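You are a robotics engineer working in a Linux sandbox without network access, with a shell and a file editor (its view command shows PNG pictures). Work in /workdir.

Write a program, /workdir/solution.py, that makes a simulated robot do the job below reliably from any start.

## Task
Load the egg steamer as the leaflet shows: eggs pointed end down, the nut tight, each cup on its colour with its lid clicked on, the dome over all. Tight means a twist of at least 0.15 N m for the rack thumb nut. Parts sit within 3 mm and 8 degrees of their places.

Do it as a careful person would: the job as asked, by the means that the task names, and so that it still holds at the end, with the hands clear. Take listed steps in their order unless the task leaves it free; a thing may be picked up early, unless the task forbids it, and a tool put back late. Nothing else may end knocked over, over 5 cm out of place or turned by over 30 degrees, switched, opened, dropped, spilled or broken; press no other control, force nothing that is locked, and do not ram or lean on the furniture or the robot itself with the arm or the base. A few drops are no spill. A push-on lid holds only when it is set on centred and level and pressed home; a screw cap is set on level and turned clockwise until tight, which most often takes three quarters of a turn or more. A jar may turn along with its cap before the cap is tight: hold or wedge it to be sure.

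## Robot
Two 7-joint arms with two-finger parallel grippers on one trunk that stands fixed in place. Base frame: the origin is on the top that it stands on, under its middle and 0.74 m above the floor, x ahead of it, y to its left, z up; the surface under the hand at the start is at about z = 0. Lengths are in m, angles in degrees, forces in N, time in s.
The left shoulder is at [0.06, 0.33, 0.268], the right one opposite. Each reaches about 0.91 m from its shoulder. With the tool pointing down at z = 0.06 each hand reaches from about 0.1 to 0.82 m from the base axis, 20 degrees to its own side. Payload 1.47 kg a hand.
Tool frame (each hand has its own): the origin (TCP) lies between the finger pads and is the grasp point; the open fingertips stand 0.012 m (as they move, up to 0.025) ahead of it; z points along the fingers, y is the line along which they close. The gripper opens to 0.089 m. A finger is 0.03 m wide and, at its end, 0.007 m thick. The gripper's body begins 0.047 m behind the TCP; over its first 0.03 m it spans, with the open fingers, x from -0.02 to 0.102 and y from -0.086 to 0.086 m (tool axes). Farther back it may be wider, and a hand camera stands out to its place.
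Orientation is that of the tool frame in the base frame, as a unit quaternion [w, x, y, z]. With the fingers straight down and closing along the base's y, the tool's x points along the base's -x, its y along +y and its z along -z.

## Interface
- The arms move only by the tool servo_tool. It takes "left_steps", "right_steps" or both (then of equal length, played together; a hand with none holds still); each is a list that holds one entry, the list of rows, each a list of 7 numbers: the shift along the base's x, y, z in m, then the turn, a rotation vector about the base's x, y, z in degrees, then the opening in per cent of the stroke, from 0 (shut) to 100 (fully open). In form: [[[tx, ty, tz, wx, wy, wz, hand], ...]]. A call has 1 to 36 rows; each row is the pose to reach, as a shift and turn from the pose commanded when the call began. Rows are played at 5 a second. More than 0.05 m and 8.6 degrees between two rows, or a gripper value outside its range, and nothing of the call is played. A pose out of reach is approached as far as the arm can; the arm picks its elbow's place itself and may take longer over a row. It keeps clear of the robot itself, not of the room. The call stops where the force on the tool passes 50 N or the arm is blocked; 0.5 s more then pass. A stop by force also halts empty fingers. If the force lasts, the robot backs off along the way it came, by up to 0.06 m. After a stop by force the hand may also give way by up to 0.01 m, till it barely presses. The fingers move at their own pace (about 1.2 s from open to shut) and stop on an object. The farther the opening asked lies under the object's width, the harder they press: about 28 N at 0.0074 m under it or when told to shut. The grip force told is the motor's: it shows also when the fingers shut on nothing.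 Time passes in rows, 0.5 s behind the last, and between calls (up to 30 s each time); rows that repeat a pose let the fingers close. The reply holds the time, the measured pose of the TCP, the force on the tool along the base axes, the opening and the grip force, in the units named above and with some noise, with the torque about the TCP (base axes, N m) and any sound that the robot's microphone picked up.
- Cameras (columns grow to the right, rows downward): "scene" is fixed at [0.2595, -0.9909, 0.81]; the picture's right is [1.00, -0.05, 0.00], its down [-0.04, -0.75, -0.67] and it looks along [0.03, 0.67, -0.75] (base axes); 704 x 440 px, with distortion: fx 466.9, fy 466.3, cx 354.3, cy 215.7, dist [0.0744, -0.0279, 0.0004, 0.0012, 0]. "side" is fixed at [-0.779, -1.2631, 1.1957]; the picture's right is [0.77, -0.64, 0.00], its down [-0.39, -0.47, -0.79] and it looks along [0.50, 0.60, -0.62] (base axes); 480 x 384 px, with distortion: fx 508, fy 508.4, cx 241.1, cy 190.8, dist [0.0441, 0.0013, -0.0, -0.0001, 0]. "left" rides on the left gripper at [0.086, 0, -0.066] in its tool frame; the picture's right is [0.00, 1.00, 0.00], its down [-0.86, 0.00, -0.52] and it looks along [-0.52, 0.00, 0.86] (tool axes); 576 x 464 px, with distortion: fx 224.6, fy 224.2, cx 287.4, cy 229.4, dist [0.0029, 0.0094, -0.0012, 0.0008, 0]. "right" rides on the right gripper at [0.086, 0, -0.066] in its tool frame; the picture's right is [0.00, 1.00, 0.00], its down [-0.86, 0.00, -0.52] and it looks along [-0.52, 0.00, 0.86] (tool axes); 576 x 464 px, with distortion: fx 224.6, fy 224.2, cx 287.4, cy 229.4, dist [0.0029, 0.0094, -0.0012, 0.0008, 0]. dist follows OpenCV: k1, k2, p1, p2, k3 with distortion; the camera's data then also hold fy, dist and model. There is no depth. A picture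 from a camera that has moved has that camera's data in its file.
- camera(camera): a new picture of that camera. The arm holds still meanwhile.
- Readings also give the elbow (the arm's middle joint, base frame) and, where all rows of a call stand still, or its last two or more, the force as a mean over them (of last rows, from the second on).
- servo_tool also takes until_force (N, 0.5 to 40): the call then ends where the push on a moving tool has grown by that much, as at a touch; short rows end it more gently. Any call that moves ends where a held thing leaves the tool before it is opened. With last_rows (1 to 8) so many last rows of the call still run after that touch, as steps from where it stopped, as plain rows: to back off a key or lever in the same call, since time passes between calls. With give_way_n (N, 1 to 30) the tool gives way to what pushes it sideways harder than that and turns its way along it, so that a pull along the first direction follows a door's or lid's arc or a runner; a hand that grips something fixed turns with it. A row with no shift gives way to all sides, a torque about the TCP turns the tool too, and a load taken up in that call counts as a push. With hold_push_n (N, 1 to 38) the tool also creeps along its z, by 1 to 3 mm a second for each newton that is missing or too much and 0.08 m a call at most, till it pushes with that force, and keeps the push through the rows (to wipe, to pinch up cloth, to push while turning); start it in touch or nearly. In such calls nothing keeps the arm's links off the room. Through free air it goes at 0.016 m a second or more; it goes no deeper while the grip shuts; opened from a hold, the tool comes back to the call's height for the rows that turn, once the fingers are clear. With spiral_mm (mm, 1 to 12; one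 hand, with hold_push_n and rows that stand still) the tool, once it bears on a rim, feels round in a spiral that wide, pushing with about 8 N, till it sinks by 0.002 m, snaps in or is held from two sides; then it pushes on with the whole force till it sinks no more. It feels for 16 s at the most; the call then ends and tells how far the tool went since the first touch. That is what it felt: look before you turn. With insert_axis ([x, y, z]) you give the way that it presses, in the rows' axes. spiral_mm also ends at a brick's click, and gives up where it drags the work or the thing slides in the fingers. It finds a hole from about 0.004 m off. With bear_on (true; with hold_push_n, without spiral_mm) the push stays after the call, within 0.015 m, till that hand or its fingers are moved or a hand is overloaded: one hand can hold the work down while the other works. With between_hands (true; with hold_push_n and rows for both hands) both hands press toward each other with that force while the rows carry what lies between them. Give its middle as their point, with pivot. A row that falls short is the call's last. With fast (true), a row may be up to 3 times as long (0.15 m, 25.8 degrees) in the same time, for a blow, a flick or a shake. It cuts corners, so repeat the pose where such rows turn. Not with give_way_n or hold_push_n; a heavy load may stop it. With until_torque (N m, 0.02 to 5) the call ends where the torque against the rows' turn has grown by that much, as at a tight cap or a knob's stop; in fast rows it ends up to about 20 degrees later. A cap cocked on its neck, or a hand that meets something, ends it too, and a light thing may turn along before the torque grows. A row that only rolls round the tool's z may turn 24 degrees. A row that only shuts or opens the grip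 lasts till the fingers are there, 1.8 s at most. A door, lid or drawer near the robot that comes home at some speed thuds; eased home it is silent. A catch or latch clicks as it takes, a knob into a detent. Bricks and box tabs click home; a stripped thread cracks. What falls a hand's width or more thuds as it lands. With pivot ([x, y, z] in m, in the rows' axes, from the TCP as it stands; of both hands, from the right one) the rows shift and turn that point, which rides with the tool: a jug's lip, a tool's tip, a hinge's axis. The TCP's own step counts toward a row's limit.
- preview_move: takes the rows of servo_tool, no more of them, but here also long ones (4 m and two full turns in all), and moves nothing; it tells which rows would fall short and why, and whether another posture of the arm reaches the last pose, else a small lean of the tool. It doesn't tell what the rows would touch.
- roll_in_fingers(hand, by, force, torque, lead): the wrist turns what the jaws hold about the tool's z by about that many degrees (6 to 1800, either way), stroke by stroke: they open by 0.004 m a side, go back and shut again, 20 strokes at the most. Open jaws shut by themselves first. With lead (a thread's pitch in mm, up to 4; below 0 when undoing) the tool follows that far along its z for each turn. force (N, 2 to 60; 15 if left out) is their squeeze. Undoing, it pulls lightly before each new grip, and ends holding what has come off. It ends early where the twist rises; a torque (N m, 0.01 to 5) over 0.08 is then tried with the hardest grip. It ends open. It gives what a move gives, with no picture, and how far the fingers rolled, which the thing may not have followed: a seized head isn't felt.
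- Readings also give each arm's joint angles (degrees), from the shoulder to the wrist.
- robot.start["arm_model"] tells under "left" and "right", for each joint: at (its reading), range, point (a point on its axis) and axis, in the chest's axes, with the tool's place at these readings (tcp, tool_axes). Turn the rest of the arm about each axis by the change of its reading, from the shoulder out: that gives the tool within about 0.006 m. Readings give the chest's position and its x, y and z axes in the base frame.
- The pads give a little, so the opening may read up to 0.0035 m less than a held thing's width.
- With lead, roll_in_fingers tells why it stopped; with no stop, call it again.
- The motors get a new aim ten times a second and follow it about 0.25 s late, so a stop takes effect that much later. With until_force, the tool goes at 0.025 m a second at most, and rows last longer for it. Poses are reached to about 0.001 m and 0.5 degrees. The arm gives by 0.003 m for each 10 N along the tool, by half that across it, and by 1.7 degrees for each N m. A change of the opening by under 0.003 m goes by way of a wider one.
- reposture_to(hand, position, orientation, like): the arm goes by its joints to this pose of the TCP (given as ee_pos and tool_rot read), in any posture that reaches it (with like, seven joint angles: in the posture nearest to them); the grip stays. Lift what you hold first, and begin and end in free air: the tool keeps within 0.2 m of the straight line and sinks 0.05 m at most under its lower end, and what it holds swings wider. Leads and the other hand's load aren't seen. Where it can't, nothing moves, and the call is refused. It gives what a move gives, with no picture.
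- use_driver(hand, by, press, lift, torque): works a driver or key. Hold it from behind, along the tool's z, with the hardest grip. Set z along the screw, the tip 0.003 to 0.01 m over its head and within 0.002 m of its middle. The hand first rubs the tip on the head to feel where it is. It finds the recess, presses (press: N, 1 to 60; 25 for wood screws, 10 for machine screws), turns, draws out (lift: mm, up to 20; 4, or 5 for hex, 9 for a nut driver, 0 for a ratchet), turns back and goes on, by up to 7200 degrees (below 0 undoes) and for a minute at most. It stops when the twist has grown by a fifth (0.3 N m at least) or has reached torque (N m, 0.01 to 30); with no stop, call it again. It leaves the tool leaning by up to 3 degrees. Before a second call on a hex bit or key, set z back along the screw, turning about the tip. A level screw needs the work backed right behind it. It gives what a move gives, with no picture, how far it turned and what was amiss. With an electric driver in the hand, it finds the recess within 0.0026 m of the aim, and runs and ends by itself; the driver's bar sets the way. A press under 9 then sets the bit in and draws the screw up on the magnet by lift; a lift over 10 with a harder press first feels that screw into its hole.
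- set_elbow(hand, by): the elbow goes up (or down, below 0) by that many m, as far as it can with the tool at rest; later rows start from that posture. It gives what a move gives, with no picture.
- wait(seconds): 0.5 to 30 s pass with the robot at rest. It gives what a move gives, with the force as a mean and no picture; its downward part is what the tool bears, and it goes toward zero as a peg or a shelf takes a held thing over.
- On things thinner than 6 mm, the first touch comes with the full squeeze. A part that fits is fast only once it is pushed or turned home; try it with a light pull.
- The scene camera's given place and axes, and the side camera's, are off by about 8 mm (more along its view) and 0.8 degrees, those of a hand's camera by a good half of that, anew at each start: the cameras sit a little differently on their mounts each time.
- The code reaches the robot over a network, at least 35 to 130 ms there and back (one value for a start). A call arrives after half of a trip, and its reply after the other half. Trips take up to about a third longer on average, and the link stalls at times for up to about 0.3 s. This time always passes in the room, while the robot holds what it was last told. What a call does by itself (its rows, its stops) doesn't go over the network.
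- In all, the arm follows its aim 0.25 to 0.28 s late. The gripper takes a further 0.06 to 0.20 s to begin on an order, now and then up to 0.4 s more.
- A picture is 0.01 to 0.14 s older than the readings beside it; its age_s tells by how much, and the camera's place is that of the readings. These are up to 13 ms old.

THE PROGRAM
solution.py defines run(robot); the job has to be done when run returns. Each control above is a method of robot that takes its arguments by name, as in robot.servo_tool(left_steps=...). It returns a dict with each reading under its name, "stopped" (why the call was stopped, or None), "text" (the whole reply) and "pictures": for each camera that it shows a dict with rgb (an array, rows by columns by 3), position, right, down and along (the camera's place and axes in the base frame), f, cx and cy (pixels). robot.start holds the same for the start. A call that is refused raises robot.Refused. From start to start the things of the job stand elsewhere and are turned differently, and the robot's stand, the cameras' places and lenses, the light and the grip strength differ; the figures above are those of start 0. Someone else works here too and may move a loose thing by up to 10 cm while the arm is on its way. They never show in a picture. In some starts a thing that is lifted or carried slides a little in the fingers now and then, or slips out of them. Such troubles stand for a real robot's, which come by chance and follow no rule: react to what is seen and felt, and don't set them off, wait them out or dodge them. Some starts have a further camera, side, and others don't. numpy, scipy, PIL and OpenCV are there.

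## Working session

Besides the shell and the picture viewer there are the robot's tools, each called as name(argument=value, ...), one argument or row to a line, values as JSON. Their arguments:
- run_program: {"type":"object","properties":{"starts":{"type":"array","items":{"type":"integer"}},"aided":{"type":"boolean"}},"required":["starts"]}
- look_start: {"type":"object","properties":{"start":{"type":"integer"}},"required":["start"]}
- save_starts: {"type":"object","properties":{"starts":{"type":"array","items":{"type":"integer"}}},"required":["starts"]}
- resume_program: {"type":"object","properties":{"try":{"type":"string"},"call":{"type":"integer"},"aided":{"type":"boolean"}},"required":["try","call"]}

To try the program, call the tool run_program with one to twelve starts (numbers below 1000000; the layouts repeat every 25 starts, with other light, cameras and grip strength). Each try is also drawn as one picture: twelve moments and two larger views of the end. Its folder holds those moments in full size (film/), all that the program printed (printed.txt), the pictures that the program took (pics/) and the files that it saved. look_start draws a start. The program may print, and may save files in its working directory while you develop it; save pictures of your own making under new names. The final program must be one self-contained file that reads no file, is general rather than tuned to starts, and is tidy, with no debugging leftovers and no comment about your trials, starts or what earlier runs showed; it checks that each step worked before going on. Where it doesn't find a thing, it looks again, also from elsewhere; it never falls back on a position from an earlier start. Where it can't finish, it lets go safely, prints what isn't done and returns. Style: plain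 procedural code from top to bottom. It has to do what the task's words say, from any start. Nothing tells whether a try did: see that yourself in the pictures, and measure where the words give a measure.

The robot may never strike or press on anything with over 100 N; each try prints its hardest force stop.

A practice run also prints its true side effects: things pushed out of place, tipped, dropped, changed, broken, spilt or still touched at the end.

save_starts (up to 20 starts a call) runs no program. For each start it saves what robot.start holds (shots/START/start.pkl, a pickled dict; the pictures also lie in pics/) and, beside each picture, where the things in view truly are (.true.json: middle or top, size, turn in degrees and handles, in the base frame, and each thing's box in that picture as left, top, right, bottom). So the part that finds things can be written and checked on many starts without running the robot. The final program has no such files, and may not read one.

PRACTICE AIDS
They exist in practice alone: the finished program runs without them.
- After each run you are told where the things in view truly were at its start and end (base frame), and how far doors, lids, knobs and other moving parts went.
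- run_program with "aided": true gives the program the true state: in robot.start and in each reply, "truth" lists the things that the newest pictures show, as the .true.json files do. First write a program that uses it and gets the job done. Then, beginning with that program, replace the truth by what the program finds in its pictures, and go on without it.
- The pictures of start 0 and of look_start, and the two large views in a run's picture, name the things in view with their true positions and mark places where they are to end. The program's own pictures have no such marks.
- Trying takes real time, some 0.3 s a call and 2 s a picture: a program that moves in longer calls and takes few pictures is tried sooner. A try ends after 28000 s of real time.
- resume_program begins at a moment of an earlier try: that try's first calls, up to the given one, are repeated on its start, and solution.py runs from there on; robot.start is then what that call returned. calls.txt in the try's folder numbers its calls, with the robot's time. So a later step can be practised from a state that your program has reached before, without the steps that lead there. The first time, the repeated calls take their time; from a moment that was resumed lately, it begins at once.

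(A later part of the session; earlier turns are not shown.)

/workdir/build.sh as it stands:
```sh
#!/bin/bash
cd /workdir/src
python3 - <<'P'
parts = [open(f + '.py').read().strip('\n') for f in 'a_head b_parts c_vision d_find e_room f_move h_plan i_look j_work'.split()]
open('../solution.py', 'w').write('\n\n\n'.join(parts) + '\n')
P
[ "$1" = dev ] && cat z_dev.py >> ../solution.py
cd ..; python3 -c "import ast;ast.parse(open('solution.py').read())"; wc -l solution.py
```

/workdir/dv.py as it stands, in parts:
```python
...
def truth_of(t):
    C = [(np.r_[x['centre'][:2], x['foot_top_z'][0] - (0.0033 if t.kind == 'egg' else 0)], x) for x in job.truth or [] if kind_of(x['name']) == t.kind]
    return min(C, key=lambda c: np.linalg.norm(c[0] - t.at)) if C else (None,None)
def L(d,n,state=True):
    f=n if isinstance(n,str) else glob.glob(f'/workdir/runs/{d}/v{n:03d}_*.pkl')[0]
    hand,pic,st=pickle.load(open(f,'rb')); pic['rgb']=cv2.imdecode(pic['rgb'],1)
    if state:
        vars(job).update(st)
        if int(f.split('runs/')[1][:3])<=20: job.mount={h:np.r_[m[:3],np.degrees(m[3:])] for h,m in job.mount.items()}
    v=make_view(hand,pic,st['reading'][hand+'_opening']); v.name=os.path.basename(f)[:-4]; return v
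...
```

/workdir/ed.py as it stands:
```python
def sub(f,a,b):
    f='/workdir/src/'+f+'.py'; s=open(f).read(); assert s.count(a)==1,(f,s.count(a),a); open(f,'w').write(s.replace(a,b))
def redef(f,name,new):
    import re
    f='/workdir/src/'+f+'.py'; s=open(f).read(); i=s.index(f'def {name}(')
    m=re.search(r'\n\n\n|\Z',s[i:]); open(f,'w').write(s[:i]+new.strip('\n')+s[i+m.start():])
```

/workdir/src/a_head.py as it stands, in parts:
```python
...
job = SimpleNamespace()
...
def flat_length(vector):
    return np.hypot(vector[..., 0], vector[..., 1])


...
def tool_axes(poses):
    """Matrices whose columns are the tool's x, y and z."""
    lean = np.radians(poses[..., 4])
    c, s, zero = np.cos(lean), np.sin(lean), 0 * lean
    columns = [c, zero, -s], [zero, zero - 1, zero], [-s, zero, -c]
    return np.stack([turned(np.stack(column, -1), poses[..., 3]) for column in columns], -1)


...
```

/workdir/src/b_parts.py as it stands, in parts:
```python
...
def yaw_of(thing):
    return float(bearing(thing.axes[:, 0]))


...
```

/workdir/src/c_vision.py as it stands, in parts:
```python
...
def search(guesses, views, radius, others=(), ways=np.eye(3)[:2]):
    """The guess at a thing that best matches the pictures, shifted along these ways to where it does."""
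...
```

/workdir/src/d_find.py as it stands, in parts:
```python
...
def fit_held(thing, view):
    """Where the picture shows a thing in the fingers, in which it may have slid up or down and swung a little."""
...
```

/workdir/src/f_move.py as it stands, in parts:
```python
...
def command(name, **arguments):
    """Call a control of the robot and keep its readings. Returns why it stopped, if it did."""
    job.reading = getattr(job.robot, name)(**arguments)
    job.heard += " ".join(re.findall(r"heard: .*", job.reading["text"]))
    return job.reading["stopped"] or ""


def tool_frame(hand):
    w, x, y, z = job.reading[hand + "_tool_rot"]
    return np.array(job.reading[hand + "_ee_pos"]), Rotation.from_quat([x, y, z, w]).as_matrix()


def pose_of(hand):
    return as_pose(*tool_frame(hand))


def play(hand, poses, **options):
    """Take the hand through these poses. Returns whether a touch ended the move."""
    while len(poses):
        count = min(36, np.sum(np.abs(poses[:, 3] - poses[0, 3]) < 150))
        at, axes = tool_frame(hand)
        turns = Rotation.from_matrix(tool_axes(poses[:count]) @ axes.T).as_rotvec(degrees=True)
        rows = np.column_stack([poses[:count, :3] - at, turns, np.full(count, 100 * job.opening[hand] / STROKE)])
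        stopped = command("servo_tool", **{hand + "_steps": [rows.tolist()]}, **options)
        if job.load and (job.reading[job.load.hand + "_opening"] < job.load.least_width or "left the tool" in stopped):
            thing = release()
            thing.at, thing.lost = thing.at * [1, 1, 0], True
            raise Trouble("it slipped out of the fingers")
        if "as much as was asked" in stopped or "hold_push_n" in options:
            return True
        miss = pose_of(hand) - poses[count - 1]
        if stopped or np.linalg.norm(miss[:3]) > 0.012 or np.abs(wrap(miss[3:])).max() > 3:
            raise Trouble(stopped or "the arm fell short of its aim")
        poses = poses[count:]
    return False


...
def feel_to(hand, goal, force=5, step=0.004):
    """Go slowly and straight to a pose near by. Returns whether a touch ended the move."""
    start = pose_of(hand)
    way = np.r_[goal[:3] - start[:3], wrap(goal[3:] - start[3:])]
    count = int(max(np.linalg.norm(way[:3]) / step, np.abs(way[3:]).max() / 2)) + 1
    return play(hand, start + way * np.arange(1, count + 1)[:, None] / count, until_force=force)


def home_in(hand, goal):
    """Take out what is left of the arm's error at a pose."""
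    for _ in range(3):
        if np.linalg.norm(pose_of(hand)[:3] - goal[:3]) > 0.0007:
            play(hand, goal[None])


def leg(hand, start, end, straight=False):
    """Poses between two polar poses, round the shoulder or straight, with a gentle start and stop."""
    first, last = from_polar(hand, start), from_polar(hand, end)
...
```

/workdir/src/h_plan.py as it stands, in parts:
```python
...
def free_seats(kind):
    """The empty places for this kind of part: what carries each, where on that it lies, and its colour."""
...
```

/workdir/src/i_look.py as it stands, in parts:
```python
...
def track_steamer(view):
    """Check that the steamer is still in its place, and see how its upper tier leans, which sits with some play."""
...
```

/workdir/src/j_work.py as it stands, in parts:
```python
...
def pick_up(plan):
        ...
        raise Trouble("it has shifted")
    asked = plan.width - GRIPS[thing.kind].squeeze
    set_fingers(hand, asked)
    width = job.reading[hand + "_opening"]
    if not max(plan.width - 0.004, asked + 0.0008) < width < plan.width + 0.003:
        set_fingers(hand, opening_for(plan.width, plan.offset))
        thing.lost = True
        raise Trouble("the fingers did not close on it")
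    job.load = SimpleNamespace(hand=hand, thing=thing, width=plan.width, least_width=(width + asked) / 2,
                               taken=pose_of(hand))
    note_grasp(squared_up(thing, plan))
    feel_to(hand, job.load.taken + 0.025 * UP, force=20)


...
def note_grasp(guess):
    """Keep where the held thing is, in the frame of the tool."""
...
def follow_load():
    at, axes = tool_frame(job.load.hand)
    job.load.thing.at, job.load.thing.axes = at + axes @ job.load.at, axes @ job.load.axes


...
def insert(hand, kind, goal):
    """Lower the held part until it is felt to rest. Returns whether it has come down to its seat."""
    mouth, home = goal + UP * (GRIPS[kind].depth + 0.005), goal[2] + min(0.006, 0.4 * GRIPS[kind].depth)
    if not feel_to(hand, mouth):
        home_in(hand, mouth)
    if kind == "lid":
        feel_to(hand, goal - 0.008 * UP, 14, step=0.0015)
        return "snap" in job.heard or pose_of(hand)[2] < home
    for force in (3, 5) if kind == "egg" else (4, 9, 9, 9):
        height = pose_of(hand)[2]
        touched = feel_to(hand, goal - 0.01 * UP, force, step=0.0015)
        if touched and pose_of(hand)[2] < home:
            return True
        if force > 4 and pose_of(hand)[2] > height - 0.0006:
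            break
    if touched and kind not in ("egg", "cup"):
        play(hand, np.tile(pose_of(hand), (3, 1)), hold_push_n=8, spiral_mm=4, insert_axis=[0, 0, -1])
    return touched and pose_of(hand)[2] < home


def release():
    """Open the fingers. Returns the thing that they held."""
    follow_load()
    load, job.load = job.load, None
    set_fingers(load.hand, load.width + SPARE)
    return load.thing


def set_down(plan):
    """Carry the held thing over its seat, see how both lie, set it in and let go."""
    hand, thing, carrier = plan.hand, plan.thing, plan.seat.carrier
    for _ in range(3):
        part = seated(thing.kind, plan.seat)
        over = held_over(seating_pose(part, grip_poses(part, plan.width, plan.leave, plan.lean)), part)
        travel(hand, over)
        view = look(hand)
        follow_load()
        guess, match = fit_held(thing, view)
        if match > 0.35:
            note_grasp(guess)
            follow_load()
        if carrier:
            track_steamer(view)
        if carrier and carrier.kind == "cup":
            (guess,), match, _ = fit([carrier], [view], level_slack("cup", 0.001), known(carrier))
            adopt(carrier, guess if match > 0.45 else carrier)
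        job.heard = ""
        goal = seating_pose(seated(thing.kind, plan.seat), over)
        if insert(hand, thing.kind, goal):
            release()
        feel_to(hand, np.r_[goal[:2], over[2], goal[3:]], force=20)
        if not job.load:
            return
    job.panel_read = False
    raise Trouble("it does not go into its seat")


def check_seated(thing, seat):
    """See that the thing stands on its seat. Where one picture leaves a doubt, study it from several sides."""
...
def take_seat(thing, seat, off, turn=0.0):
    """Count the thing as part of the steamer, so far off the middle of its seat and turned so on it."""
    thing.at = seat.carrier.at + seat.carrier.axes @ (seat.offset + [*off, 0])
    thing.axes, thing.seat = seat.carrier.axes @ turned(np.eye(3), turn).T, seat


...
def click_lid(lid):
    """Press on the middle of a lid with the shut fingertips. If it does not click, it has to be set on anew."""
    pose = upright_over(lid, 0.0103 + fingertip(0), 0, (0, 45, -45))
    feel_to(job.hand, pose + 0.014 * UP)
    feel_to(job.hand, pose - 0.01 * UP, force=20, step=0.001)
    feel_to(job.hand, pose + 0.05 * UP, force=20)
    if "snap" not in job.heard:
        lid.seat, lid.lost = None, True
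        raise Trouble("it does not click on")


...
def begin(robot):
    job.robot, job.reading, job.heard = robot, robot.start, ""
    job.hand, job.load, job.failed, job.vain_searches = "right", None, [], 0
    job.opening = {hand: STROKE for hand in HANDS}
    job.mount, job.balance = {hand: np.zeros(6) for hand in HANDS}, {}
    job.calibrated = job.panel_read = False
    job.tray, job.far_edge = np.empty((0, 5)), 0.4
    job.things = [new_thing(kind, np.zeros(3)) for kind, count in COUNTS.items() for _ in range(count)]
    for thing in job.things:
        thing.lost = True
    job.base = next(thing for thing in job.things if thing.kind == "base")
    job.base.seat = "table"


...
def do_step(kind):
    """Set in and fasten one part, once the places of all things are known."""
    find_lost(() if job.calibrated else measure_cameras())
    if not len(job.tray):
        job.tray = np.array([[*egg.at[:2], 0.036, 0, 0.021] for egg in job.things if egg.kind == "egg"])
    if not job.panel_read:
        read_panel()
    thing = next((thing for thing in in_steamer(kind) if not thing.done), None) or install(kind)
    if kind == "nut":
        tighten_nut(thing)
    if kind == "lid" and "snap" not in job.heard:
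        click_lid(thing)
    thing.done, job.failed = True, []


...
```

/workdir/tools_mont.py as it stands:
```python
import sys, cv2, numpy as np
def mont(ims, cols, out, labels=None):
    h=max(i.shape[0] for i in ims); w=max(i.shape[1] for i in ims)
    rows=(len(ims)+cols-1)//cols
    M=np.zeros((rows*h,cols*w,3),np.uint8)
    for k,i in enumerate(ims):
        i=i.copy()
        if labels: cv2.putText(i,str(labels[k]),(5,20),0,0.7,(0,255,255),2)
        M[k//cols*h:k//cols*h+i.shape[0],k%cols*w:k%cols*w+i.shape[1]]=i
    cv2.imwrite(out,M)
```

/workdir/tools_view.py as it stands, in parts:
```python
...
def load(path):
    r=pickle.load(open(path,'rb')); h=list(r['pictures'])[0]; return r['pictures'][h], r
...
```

View /workdir/tmp/m.png

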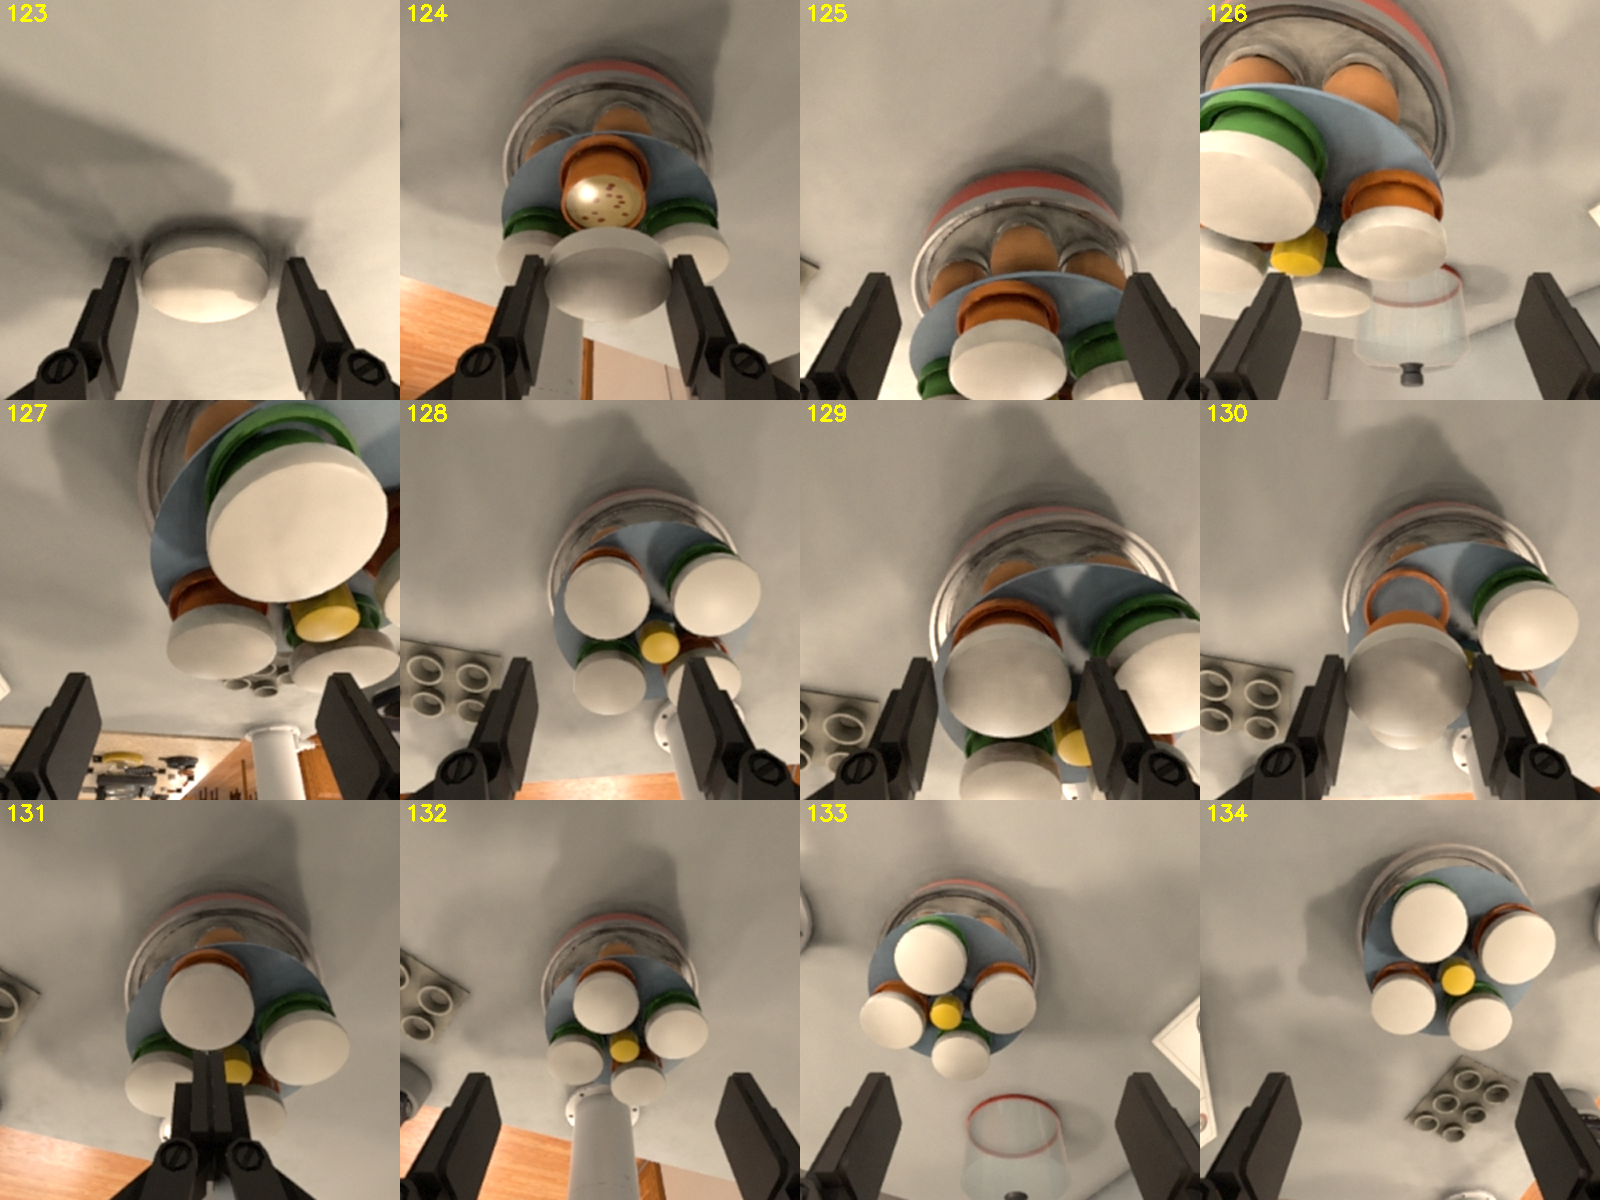

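```bash
cd /workdir && export OMP_NUM_THREADS=1; grep -h "insert" runs/02[2-9]_*/log.txt runs/03*/log.txt | sed 's/^[0-9]* *insert //; s/\[.*\]//' | sort | uniq -c | sort -rn | cut -c1-150 | head -20; grep -ho "heard: [^']*" runs/*/log.txt | sort | uniq -c | sort -rn | cut -c1-120 | head
cat > solution.py <<'E'
def run(robot):
    print("\n".join(l for l in robot.start["text"].split("\n") if not l.startswith(("left", "chest"))))
E
cat > tmp/dome.py <<'E'
import sys; sys.path.insert(0,'/workdir')
from dv import *
R=[]
for d in sorted(glob.glob('runs/02[2-9]_*')):
    F=sorted(glob.glob(d+'/v*set_down.pkl'))
    if not F: continue
    v=L(None,F[-1])
    if not job.load or job.load.thing.kind!='dome' or not job.truth: continue
    t=job.load.thing; follow_load(); at,ax=tool_frame(v.hand)
    tb,_=truth_of(job.base); td,x=truth_of(t)
    if tb is None or td is None: continue
    g,m=fit_held(t,v); b0=job.base.at.copy(); t0=middle=t.at+t.axes[:,2]*.075
    note_grasp(g); follow_load(); track_steamer(v)
    roll=(ax-tool_axes(pose_of(v.hand)))@job.load.at
    row=np.r_[(t0-td)[:2],(g.at+g.axes[:,2]*.075-td)[:2],(b0-tb)[:2],(job.base.at-tb)[:2],roll[:2]]; yaw=pose_of(v.hand)[3]
    L(None,sorted(glob.glob(d+'/v*check_seated.pkl'))[-1]); t=[t for t in job.things if t.kind=='dome'][0]
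    row=np.r_[row,(t.at-job.base.at)[:2],(truth_of(t)[0]-tb)[:2]]*1e3; R.append(row)
    print(d[5:],f'yaw{yaw:.0f}',np.round(row,1).reshape(-1,2).tolist())
print('prior, held, base0, base, roll, release, final'); print(np.mean(R,0).round(1),np.std(R,0).round(1))
E
python3 tmp/dome.py
```

```text
    180 egg True  
    129 cup True  
     99 lid True  heard: snap
     46 egg rack True  
     38 post True  
     36 cup rack True  
     35 nut True  
     25 dome True  
     20 nut False  
      4 post False  
      3 lid False  
      1 lid True  
      1 egg rack False  
    264 heard: snap
      5 heard: crash
      4 heard: thud
022_start10 yaw-57 [[0.3, 0.1], [0.4, 0.3], [0.2, -0.2], [-0.3, -0.4], [0.1, 0.1], [-0.0, -0.5], [0.0, -1.0]]
022_start14 yaw-76 [[-0.4, -0.8], [-0.1, -0.2], [0.4, 0.3], [0.4, 0.5], [0.4, 0.1], [0.1, -1.1], [0.0, 0.0]]
022_start15 yaw-57 [[0.2, -0.2], [0.2, 0.2], [0.4, 0.9], [0.4, 0.9], [0.6, 0.4], [0.3, 0.3], [1.0, 0.0]]
022_start16 yaw-59 [[-0.2, -0.3], [0.1, 0.0], [0.3, 0.2], [0.3, 0.2], [-0.1, -0.1], [-1.8, 0.9], [-1.0, 1.0]]
022_start17 yaw-71 [[0.3, -0.6], [0.6, -0.2], [0.3, -0.8], [0.6, -0.9], [-0.2, -0.1], [0.2, -0.9], [0.0, -1.0]]
022_start18 yaw-71 [[0.1, 0.9], [-0.5, 0.4], [-0.3, -0.2], [-0.3, -0.2], [0.6, 0.2], [0.7, 0.2], [2.0, 0.0]]
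022_start19 yaw-59 [[-0.6, -0.8], [-0.2, -0.1], [0.3, -0.3], [0.5, -0.6], [-0.2, -0.1], [1.1, 0.5], [0.0, -1.0]]
022_start20 yaw-70 [[-0.5, 0.1], [-0.6, -0.1], [0.1, -0.4], [0.1, -0.4], [0.5, 0.2], [-0.7, -0.1], [1.0, -1.0]]
022_start21 yaw-57 [[0.4, 0.6], [0.1, 0.2], [0.0, 0.5], [0.0, 0.5], [-0.1, -0.1], [-0.6, 0.9], [1.0, 1.0]]
022_start22 yaw-69 [[0.1, 0.8], [-0.4, 0.6], [0.0, -0.0], [0.1, -0.5], [-0.1, -0.0], [0.3, -0.3], [2.0, 0.0]]
022_start24 yaw-47 [[0.3, 1.2], [0.0, 0.8], [0.4, 0.5], [0.4, 0.5], [-0.1, -0.1], [-0.1, 1.3], [1.0, 1.0]]
026_start25 yaw-62 [[-0.2, -0.1], [-0.4, 0.4], [0.5, 0.3], [0.5, 0.3], [0.6, 0.3], [1.6, 0.4], [1.0, 1.0]]
026_start27 yaw-49 [[0.4, 0.9], [-0.1, 0.6], [0.5, 0.5], [0.1, 0.1], [0.6, 0.5], [0.9, 0.4], [2.0, 1.0]]
026_start29 yaw-71 [[-0.2, -0.1], [-0.6, -0.0], [0.5, -0.7], [0.1, -0.7], [-0.4, -0.1], [-0.4, 0.6], [1.0, 0.0]]
026_start30 yaw-66 [[0.4, -0.4], [0.1, -0.4], [0.6, -0.7], [0.6, -0.7], [0.9, 0.4], [0.5, 0.2], [2.0, 0.0]]
026_start31 yaw99 [[-0.1, 0.5], [-0.4, 0.1], [-0.2, -0.5], [-0.2, -0.5], [0.2, 0.0], [-0.2, 0.7], [0.0, 1.0]]
026_start32 yaw-51 [[-0.3, 1.1], [-0.7, 0.4], [-0.8, -0.1], [-0.9, -0.3], [-0.6, -0.5], [0.4, 0.1], [0.0, 0.0]]
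026_start34 yaw61 [[0.3, -0.1], [0.3, -0.7], [0.2, -0.4], [0.2, -0.4], [-0.9, 0.5], [-0.3, 0.5], [0.0, 0.0]]
026_start36 yaw-60 [[-0.1, 0.2], [-0.1, 0.2], [0.2, -0.1], [0.2, -0.1], [-0.1, -0.0], [-0.2, 0.9], [0.0, 0.0]]
026_start38 yaw-78 [[-0.2, 0.8], [-0.3, 0.7], [0.2, -0.5], [-0.0, -0.6], [0.4, 0.1], [-0.3, -0.8], [1.0, -1.0]]
026_start40 yaw-55 [[0.0, 0.5], [0.0, 0.5], [0.5, 0.1], [0.5, 0.1], [0.1, 0.1], [-0.2, -0.0], [0.0, 0.0]]
026_start48 yaw-74 [[-1.1, -0.1], [-0.4, 0.1], [0.0, -0.1], [0.0, -0.1], [-0.2, -0.1], [-0.5, -0.6], [-1.0, -1.0]]
026_start49 yaw-46 [[0.4, -0.1], [-0.1, -0.0], [0.8, 0.6], [0.8, 0.6], [0.1, 0.1], [0.7, -0.6], [2.0, 1.0]]
029_start108 yaw-3 [[-0.1, 0.7], [-0.1, 0.1], [-0.1, -0.0], [-0.1, -0.0], [-0.0, -0.0], [0.8, -0.0], [0.0, 1.0]]
029_start112 yaw-72 [[-0.2, 0.5], [-0.2, 0.7], [-0.2, 0.3], [-0.2, 0.3], [0.4, 0.1], [-0.5, 1.0], [-1.0, 0.0]]
prior, held, base0, base, roll, release, final
[-0.   0.2 -0.1  0.2  0.2 -0.   0.2 -0.1  0.1  0.1  0.1  0.2  0.6  0.1] [0.4 0.6 0.3 0.4 0.3 0.4 0.4 0.5 0.4 0.2 0.7 0.6 0.9 0.7]
```

resume_program(
  try="036_start314",
  call=589,
)

```text
start 314: the program ran to its end; ended at 1465 s after 0 calls; force stops 0; side effects: none; picture: runs/038_start314/film.png
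truly, at the start (base frame, m): egg steamer base middle [0.367, -0.27, 0.039], turned -94.0 degrees; egg rack middle [0.409, -0.07, 0.01], turned -93.0 degrees; brown egg middle [0.17, 0.083, 0.032], turned -109.0 degrees; brown egg middle [0.152, 0.028, 0.032], turned -109.0 degrees; brown egg middle [0.133, -0.027, 0.032], turned -109.0 degrees; brown egg middle [0.225, 0.064, 0.032], turned -109.0 degrees; brown egg middle [0.207, 0.01, 0.032], turned -109.0 degrees; brown egg middle [0.188, -0.045, 0.032], turned -109.0 degrees; tier post middle [0.208, 0.15, 0.041], turned -66.0 degrees; cup rack middle [0.417, 0.143, 0.01], turned -98.0 degrees; green egg bite cup middle [0.17, -0.398, 0.015], turned -93.0 degrees; orange egg bite cup middle [0.131, -0.484, 0.015], turned -75.0 degrees; green egg bite cup middle [0.266, -0.458, 0.015], turned -58.0 degrees; orange egg bite cup middle [0.371, -0.479, 0.015], turned -77.0 degrees; steamer dome middle [0.522, -0.501, 0.075], turned -75.0 degrees; rack thumb nut middle [0.18, 0.223, 0.009], turned -100.0 degrees
truly, at the end (base frame, m): egg steamer base middle [0.293, -0.257, 0.039], turned -94.0 degrees; egg rack middle [0.293, -0.257, 0.05], turned -93.0 degrees; brown egg middle [0.249, -0.229, 0.072], turned -160.0 degrees; brown egg middle [0.297, -0.205, 0.072], turned 152.0 degrees; brown egg middle [0.341, -0.233, 0.072], turned 116.0 degrees; brown egg middle [0.246, -0.281, 0.072], turned -119.0 degrees; brown egg middle [0.29, -0.31, 0.072], turned -179.0 degrees; brown egg middle [0.338, -0.287, 0.072], turned -142.0 degrees; tier post middle [0.293, -0.257, 0.101], turned -94.0 degrees; cup rack middle [0.293, -0.257, 0.118], turned -94.0 degrees; green egg bite cup middle [0.325, -0.293, 0.127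], turned -139.0 degrees; orange egg bite cup middle [0.256, -0.288, 0.127], turned -9.0 degrees; green egg bite cup middle [0.262, -0.22, 0.127], turned -82.0 degrees; orange egg bite cup middle [0.33, -0.225, 0.127], turned -60.0 degrees; steamer dome middle [0.522, -0.501, 0.075], turned -75.0 degrees; rack thumb nut middle [0.293, -0.257, 0.137], turned -154.0 degrees
clock: 1464.9
right_ee_pos: [0.3288, -0.2086, 0.211]
right_tool_rot: [0.151, 0.482, 0.859, -0.084]
right_ft_force: [0.4, 0.4, 0.4]
right_moment: [0.0, -0.01, 0.02]
right_opening: 0.0886
right_gripper_force: 0.1
right_joint angles: [32.9, -33.8, 4.9, 151.5, -18.8, 65.2, -76.0]
right_elbow: [-0.0426, -0.3897, 0.5399]
right joints allow a turn about the tool's z of: [300.0, -160.0]
```

resume_program(
  try="036_start314",
  call=583,
)

```text
start 314: the program ran to its end; ended at 1453 s after 0 calls; force stops 0; side effects: es lid0 is still touched; picture: runs/039_start314/film.png
truly, at the start (base frame, m): egg steamer base middle [0.367, -0.27, 0.039], turned -94.0 degrees; egg rack middle [0.409, -0.07, 0.01], turned -93.0 degrees; brown egg middle [0.17, 0.083, 0.032], turned -109.0 degrees; brown egg middle [0.152, 0.028, 0.032], turned -109.0 degrees; brown egg middle [0.133, -0.027, 0.032], turned -109.0 degrees; brown egg middle [0.225, 0.064, 0.032], turned -109.0 degrees; brown egg middle [0.207, 0.01, 0.032], turned -109.0 degrees; brown egg middle [0.188, -0.045, 0.032], turned -109.0 degrees; tier post middle [0.208, 0.15, 0.041], turned -66.0 degrees; cup rack middle [0.417, 0.143, 0.01], turned -98.0 degrees; green egg bite cup middle [0.17, -0.398, 0.015], turned -93.0 degrees; orange egg bite cup middle [0.131, -0.484, 0.015], turned -75.0 degrees; green egg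 bite cup middle [0.266, -0.458, 0.015], turned -58.0 degrees; orange egg bite cup middle [0.371, -0.479, 0.015], turned -77.0 degrees; steamer dome middle [0.522, -0.501, 0.075], turned -75.0 degrees; rack thumb nut middle [0.18, 0.223, 0.009], turned -100.0 degrees
truly, at the end (base frame, m): egg steamer base middle [0.293, -0.257, 0.039], turned -94.0 degrees; egg rack middle [0.293, -0.257, 0.05], turned -93.0 degrees; brown egg middle [0.249, -0.229, 0.072], turned -160.0 degrees; brown egg middle [0.297, -0.205, 0.072], turned 152.0 degrees; brown egg middle [0.341, -0.233, 0.072], turned 116.0 degrees; brown egg middle [0.246, -0.281, 0.072], turned -119.0 degrees; brown egg middle [0.29, -0.31, 0.072], turned -179.0 degrees; brown egg middle [0.338, -0.287, 0.072], turned -142.0 degrees; tier post middle [0.295, -0.253, 0.102], turned -94.0 degrees; cup rack middle [0.296, -0.252, 0.119], turned -94.0 degrees; green egg bite cup middle [0.329, -0.287, 0.13], turned -139.0 degrees; orange egg bite cup middle [0.26, -0.281, 0.134], turned -9.0 degrees; green egg bite cup middle [0.266, -0.213, 0.126], turned -82.0 degrees; orange egg bite cup middle [0.333, -0.22, 0.123], turned -64.0 degrees; steamer dome middle [0.522, -0.501, 0.075], turned -75.0 degrees; rack thumb nut middle [0.297, -0.25, 0.138], turned -154.0 degrees
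clock: 1453.2
right_ee_pos: [0.339, -0.2206, 0.1652]
right_tool_rot: [0.023, 0.949, 0.306, -0.074]
right_ft_force: [1.6, 0.6, 4.0]
right_moment: [0.06, -0.04, 0.03]
right_opening: 0.0413
right_gripper_force: 2.0
right_joint angles: [17.0, -22.1, 5.5, 148.0, 0.0, 62.6, -13.9]
right_elbow: [0.0013, -0.3441, 0.5573]
right joints allow a turn about the tool's z of: [230.0, -170.0]
heard: snap
stopped in row 14 (right hand): the force on the tool changed by as much as was asked; the commanded pose now lies on the row's line, as far along as the tool got
```

```bash
cd /workdir && cp tmp/solution_035.py solution.py; python3 - <<'E'
import glob,cv2,json,numpy as np
for s,a,b in (('314',44,58),('310',64,84)):
  F=sorted(glob.glob(f'runs/036_start{s}/pics/*.png'))
  for k,f in enumerate(F):
    j=json.load(open(f[:-3]+'json'))
    if a<=k<b: print(k,f.split('/')[-1][:5],np.round(j['position'],2).tolist(),end='; ')
  print()
E
```

```text
44 185_r [0.32, 0.01, 0.27]; 45 189_r [0.46, -0.18, 0.27]; 46 199_l [0.4, -0.16, 0.18]; 47 205_l [0.4, -0.16, 0.1]; 48 212_l [0.29, -0.35, 0.2]; 49 219_l [0.29, -0.35, 0.2]; 50 229_r [0.32, 0.11, 0.18]; 51 236_r [0.31, 0.1, 0.1]; 52 242_r [0.34, -0.26, 0.2]; 53 248_r [0.34, -0.26, 0.2]; 54 252_r [0.14, 0.18, 0.18]; 55 258_r [0.14, 0.17, 0.11]; 56 264_r [0.3, -0.15, 0.23]; 57 271_r [0.3, -0.15, 0.23]; 
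64 349_r [0.46, -0.45, 0.21]; 65 354_r [0.35, -0.3, 0.21]; 66 359_r [0.29, -0.52, 0.21]; 67 363_r [0.38, -0.44, 0.16]; 68 366_r [0.37, -0.44, 0.09]; 69 373_r [0.33, -0.1, 0.25]; 70 379_r [0.33, -0.1, 0.25]; 71 382_r [0.32, -0.38, 0.14]; 72 385_r [0.3, -0.37, 0.07]; 73 391_r [0.49, -0.09, 0.24]; 74 399_r [0.49, -0.09, 0.23]; 75 403_r [0.34, -0.37, 0.2]; 76 409_r [0.34, -0.38, 0.12]; 77 415_r [0.37, -0.18, 0.29]; 78 421_r [0.37, -0.18, 0.29]; 79 425_r [0.25, -0.14, 0.14]; 80 430_r [0.23, -0.15, 0.07]; 81 436_r [0.44, -0.29, 0.24]; 82 442_r [0.44, -0.29, 0.23]; 83 445_r [0.45, -0.67, 0.16]; 
```

```bash
cd /workdir && python3 - <<'E'
import glob,cv2,json,numpy as np
from tools_mont import mont
ims=[];L=[]
for s,K in (('310',(63,64,65,67)),('314',(41,42,43,46))):
  F=sorted(glob.glob(f'runs/036_start{s}/pics/*.png'))
  for k in K:
    j=json.load(open(F[k][:-3]+'json')); print(s,k,np.round(j['position'],3).tolist(),np.round(j['along'],2).tolist())
    im=cv2.imread(F[k])[30:390,108:468]; im=(255*np.clip(im/np.percentile(im,99.5),0,1)**.8).astype(np.uint8); ims.append(im); L.append(f'{s}:{k}')
mont(ims,4,'tmp/m.png',L)
E
```

```text
310 63 [0.28, -0.46, 0.182] [0.36, 0.25, -0.9]
310 64 [0.455, -0.452, 0.213] [-0.5, 0.15, -0.86]
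310 65 [0.355, -0.296, 0.211] [-0.2, -0.48, -0.86]
310 67 [0.381, -0.444, 0.159] [-0.5, 0.44, -0.75]
314 41 [0.095, -0.189, 0.228] [0.65, -0.06, -0.76]
314 42 [0.506, -0.081, 0.169] [-0.59, 0.04, -0.81]
314 43 [0.505, -0.002, 0.267] [-0.28, -0.22, -0.93]
314 46 [0.403, -0.159, 0.177] [0.04, 0.51, -0.86]
```

View /workdir/tmp/m.png

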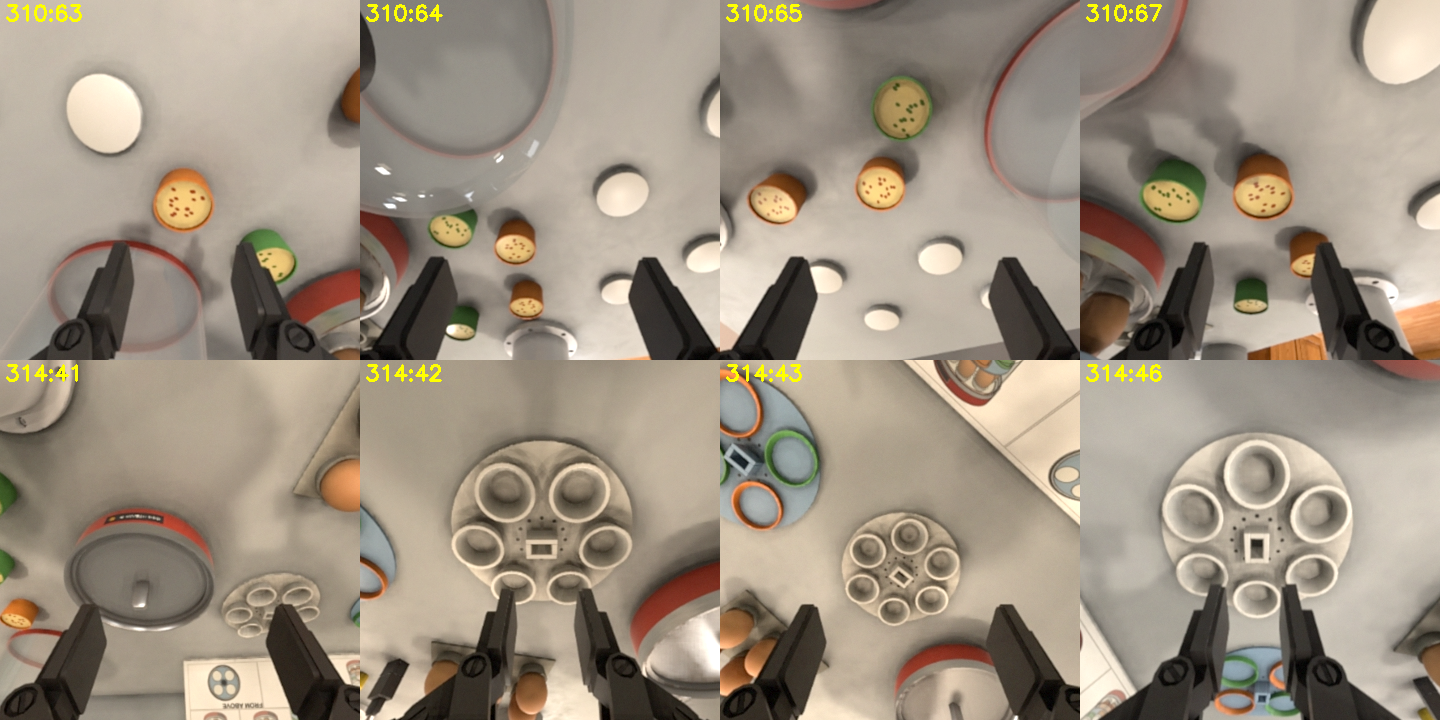

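```bash
cd /workdir && export OMP_NUM_THREADS=1; python3 - <<'E'
from ed import *
sub('f_move','''    job.heard += " ".join(re.findall(r"heard: .*", job.reading["text"]))
''','''    job.clicked |= bool(re.search(r"heard: .*snap", job.reading["text"]))
''')
sub('f_move','''    """Take the hand through these poses. Returns whether a touch ended the move."""''','''    """Take the hand through these poses. Returns whether a touch, or the click of a held lid, ended the move."""''')
sub('f_move','''        if job.load and (job.reading[job.load.hand''','''        if job.load and job.clicked:
            return True
        if job.load and (job.reading[job.load.hand''')
redef('f_move','home_in','''
def home_in(hand, goal):
    """Take out what is left of the arm's error at a pose, as it tells at the foot of what the hand holds."""
    foot = job.load.at if job.load else np.zeros(3)
    for _ in range(3):
        at, axes = tool_frame(hand)
        if np.linalg.norm(at - goal[:3] + (axes - tool_axes(goal)) @ foot) > 0.0007:
            play(hand, goal[None])
''')
sub('j_work','''    job.load = SimpleNamespace(hand=hand,''','''    job.clicked = False
    job.load = SimpleNamespace(hand=hand,''')
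sub('j_work','''return "snap" in job.heard or pose_of''','''return job.clicked or pose_of''')
sub('j_work','''        job.heard = ""
''','')
sub('j_work','''            release()
        feel_to(hand, np.r_[goal[:2]''','''            release()
            if carrier and carrier.kind == "cup":
                take_seat(thing, plan.seat, (0, 0))
        feel_to(hand, np.r_[goal[:2]''')
sub('j_work','''    if "snap" not in job.heard:
''','''    if not job.clicked:
''')
sub('j_work','''    if kind == "lid":
        take_seat(plan.thing, plan.seat, (0, 0))
    else:
        check_seated''','''    if kind != "lid":
        check_seated''')
sub('j_work','''job.robot, job.reading, job.heard = robot, robot.start, ""''','''job.robot, job.reading = robot, robot.start''')
sub('j_work','''job.calibrated = job.panel_read = False''','''job.calibrated = job.panel_read = job.clicked = False''')
sub('j_work','''and "snap" not in job.heard:''','''and not job.clicked:''')
sub('z_dev','job.heard','job.clicked')
E
grep -n "heard\|clicked" src/[a-j]_*.py | cut -c1-140; ./build.sh; awk 'length>120{print FILENAME": "FNR}' solution.py
cat > tmp/mock.py <<'E'
# a stand-in robot that answers the lid press as the replayed call did
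import sys; sys.path.insert(0,'/workdir')
import dv
from dv import *
for heard in ('heard: snap',''):
    for f in sorted(glob.glob('runs/029_start108/v*set_down.pkl'))[::-1]:
        v=L(None,f)
        if job.load.thing.kind=='lid': break
    job.clicked=False; hand=job.load.hand; lid=job.load.thing; follow_load()
    seat=min(free_seats('lid'),key=lambda s:flat_length(s.carrier.at-lid.at))
    class R:
        def servo_tool(s,until_force=None,**k):
            row=k[hand+'_steps'][0][-1]; at,ax=tool_frame(hand); r=dict(job.reading)
            x,y,z,w=(Rotation.from_rotvec(row[3:6],degrees=True)*Rotation.from_matrix(ax)).as_quat()
            r.update({hand+'_ee_pos':at+row[:3],hand+'_tool_rot':[w,x,y,z],'text':'','stopped':None})
            if until_force==14: r.update({hand+'_opening':.0413,'text':heard,'stopped':'the force on the tool changed by as much as was asked'})
            return r
    job.robot=R(); dv.look=lambda h:v; dv.travel=lambda *a:None
    p=pose_of(hand)
    try: set_down(SimpleNamespace(hand=hand,thing=lid,seat=seat,width=.053,leave=p[3]-yaw_of(seat.carrier),lean=p[4])); out='returned'
    except Trouble as e: out=e
    print(repr(heard),out,'seated',lid.seat is seat,'lost',lid.lost,'clicked',job.clicked,'load',job.load)
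E
python3 tmp/mock.py; cp solution.py tmp/solution_040.py; rm -rf tmp/src_bak_040; cp -r src tmp/src_bak_040; md5sum solution.py
```

```text
src/f_move.py:6:    job.clicked |= bool(re.search(r"heard: .*snap", job.reading["text"]))
src/f_move.py:27:        if job.load and job.clicked:
src/j_work.py:29:    job.clicked = False
src/j_work.py:77:        return job.clicked or pose_of(hand)[2] < home
src/j_work.py:176:    if not job.clicked:
src/j_work.py:247:    job.calibrated = job.panel_read = job.clicked = False
src/j_work.py:270:    if kind == "lid" and not job.clicked:
1640 solution.py
'heard: snap' returned seated True lost False clicked True load None
'' it slipped out of the fingers seated False lost True clicked False load None
f0bc4199aa3bbeef25d253b7d984c70c  solution.py
```

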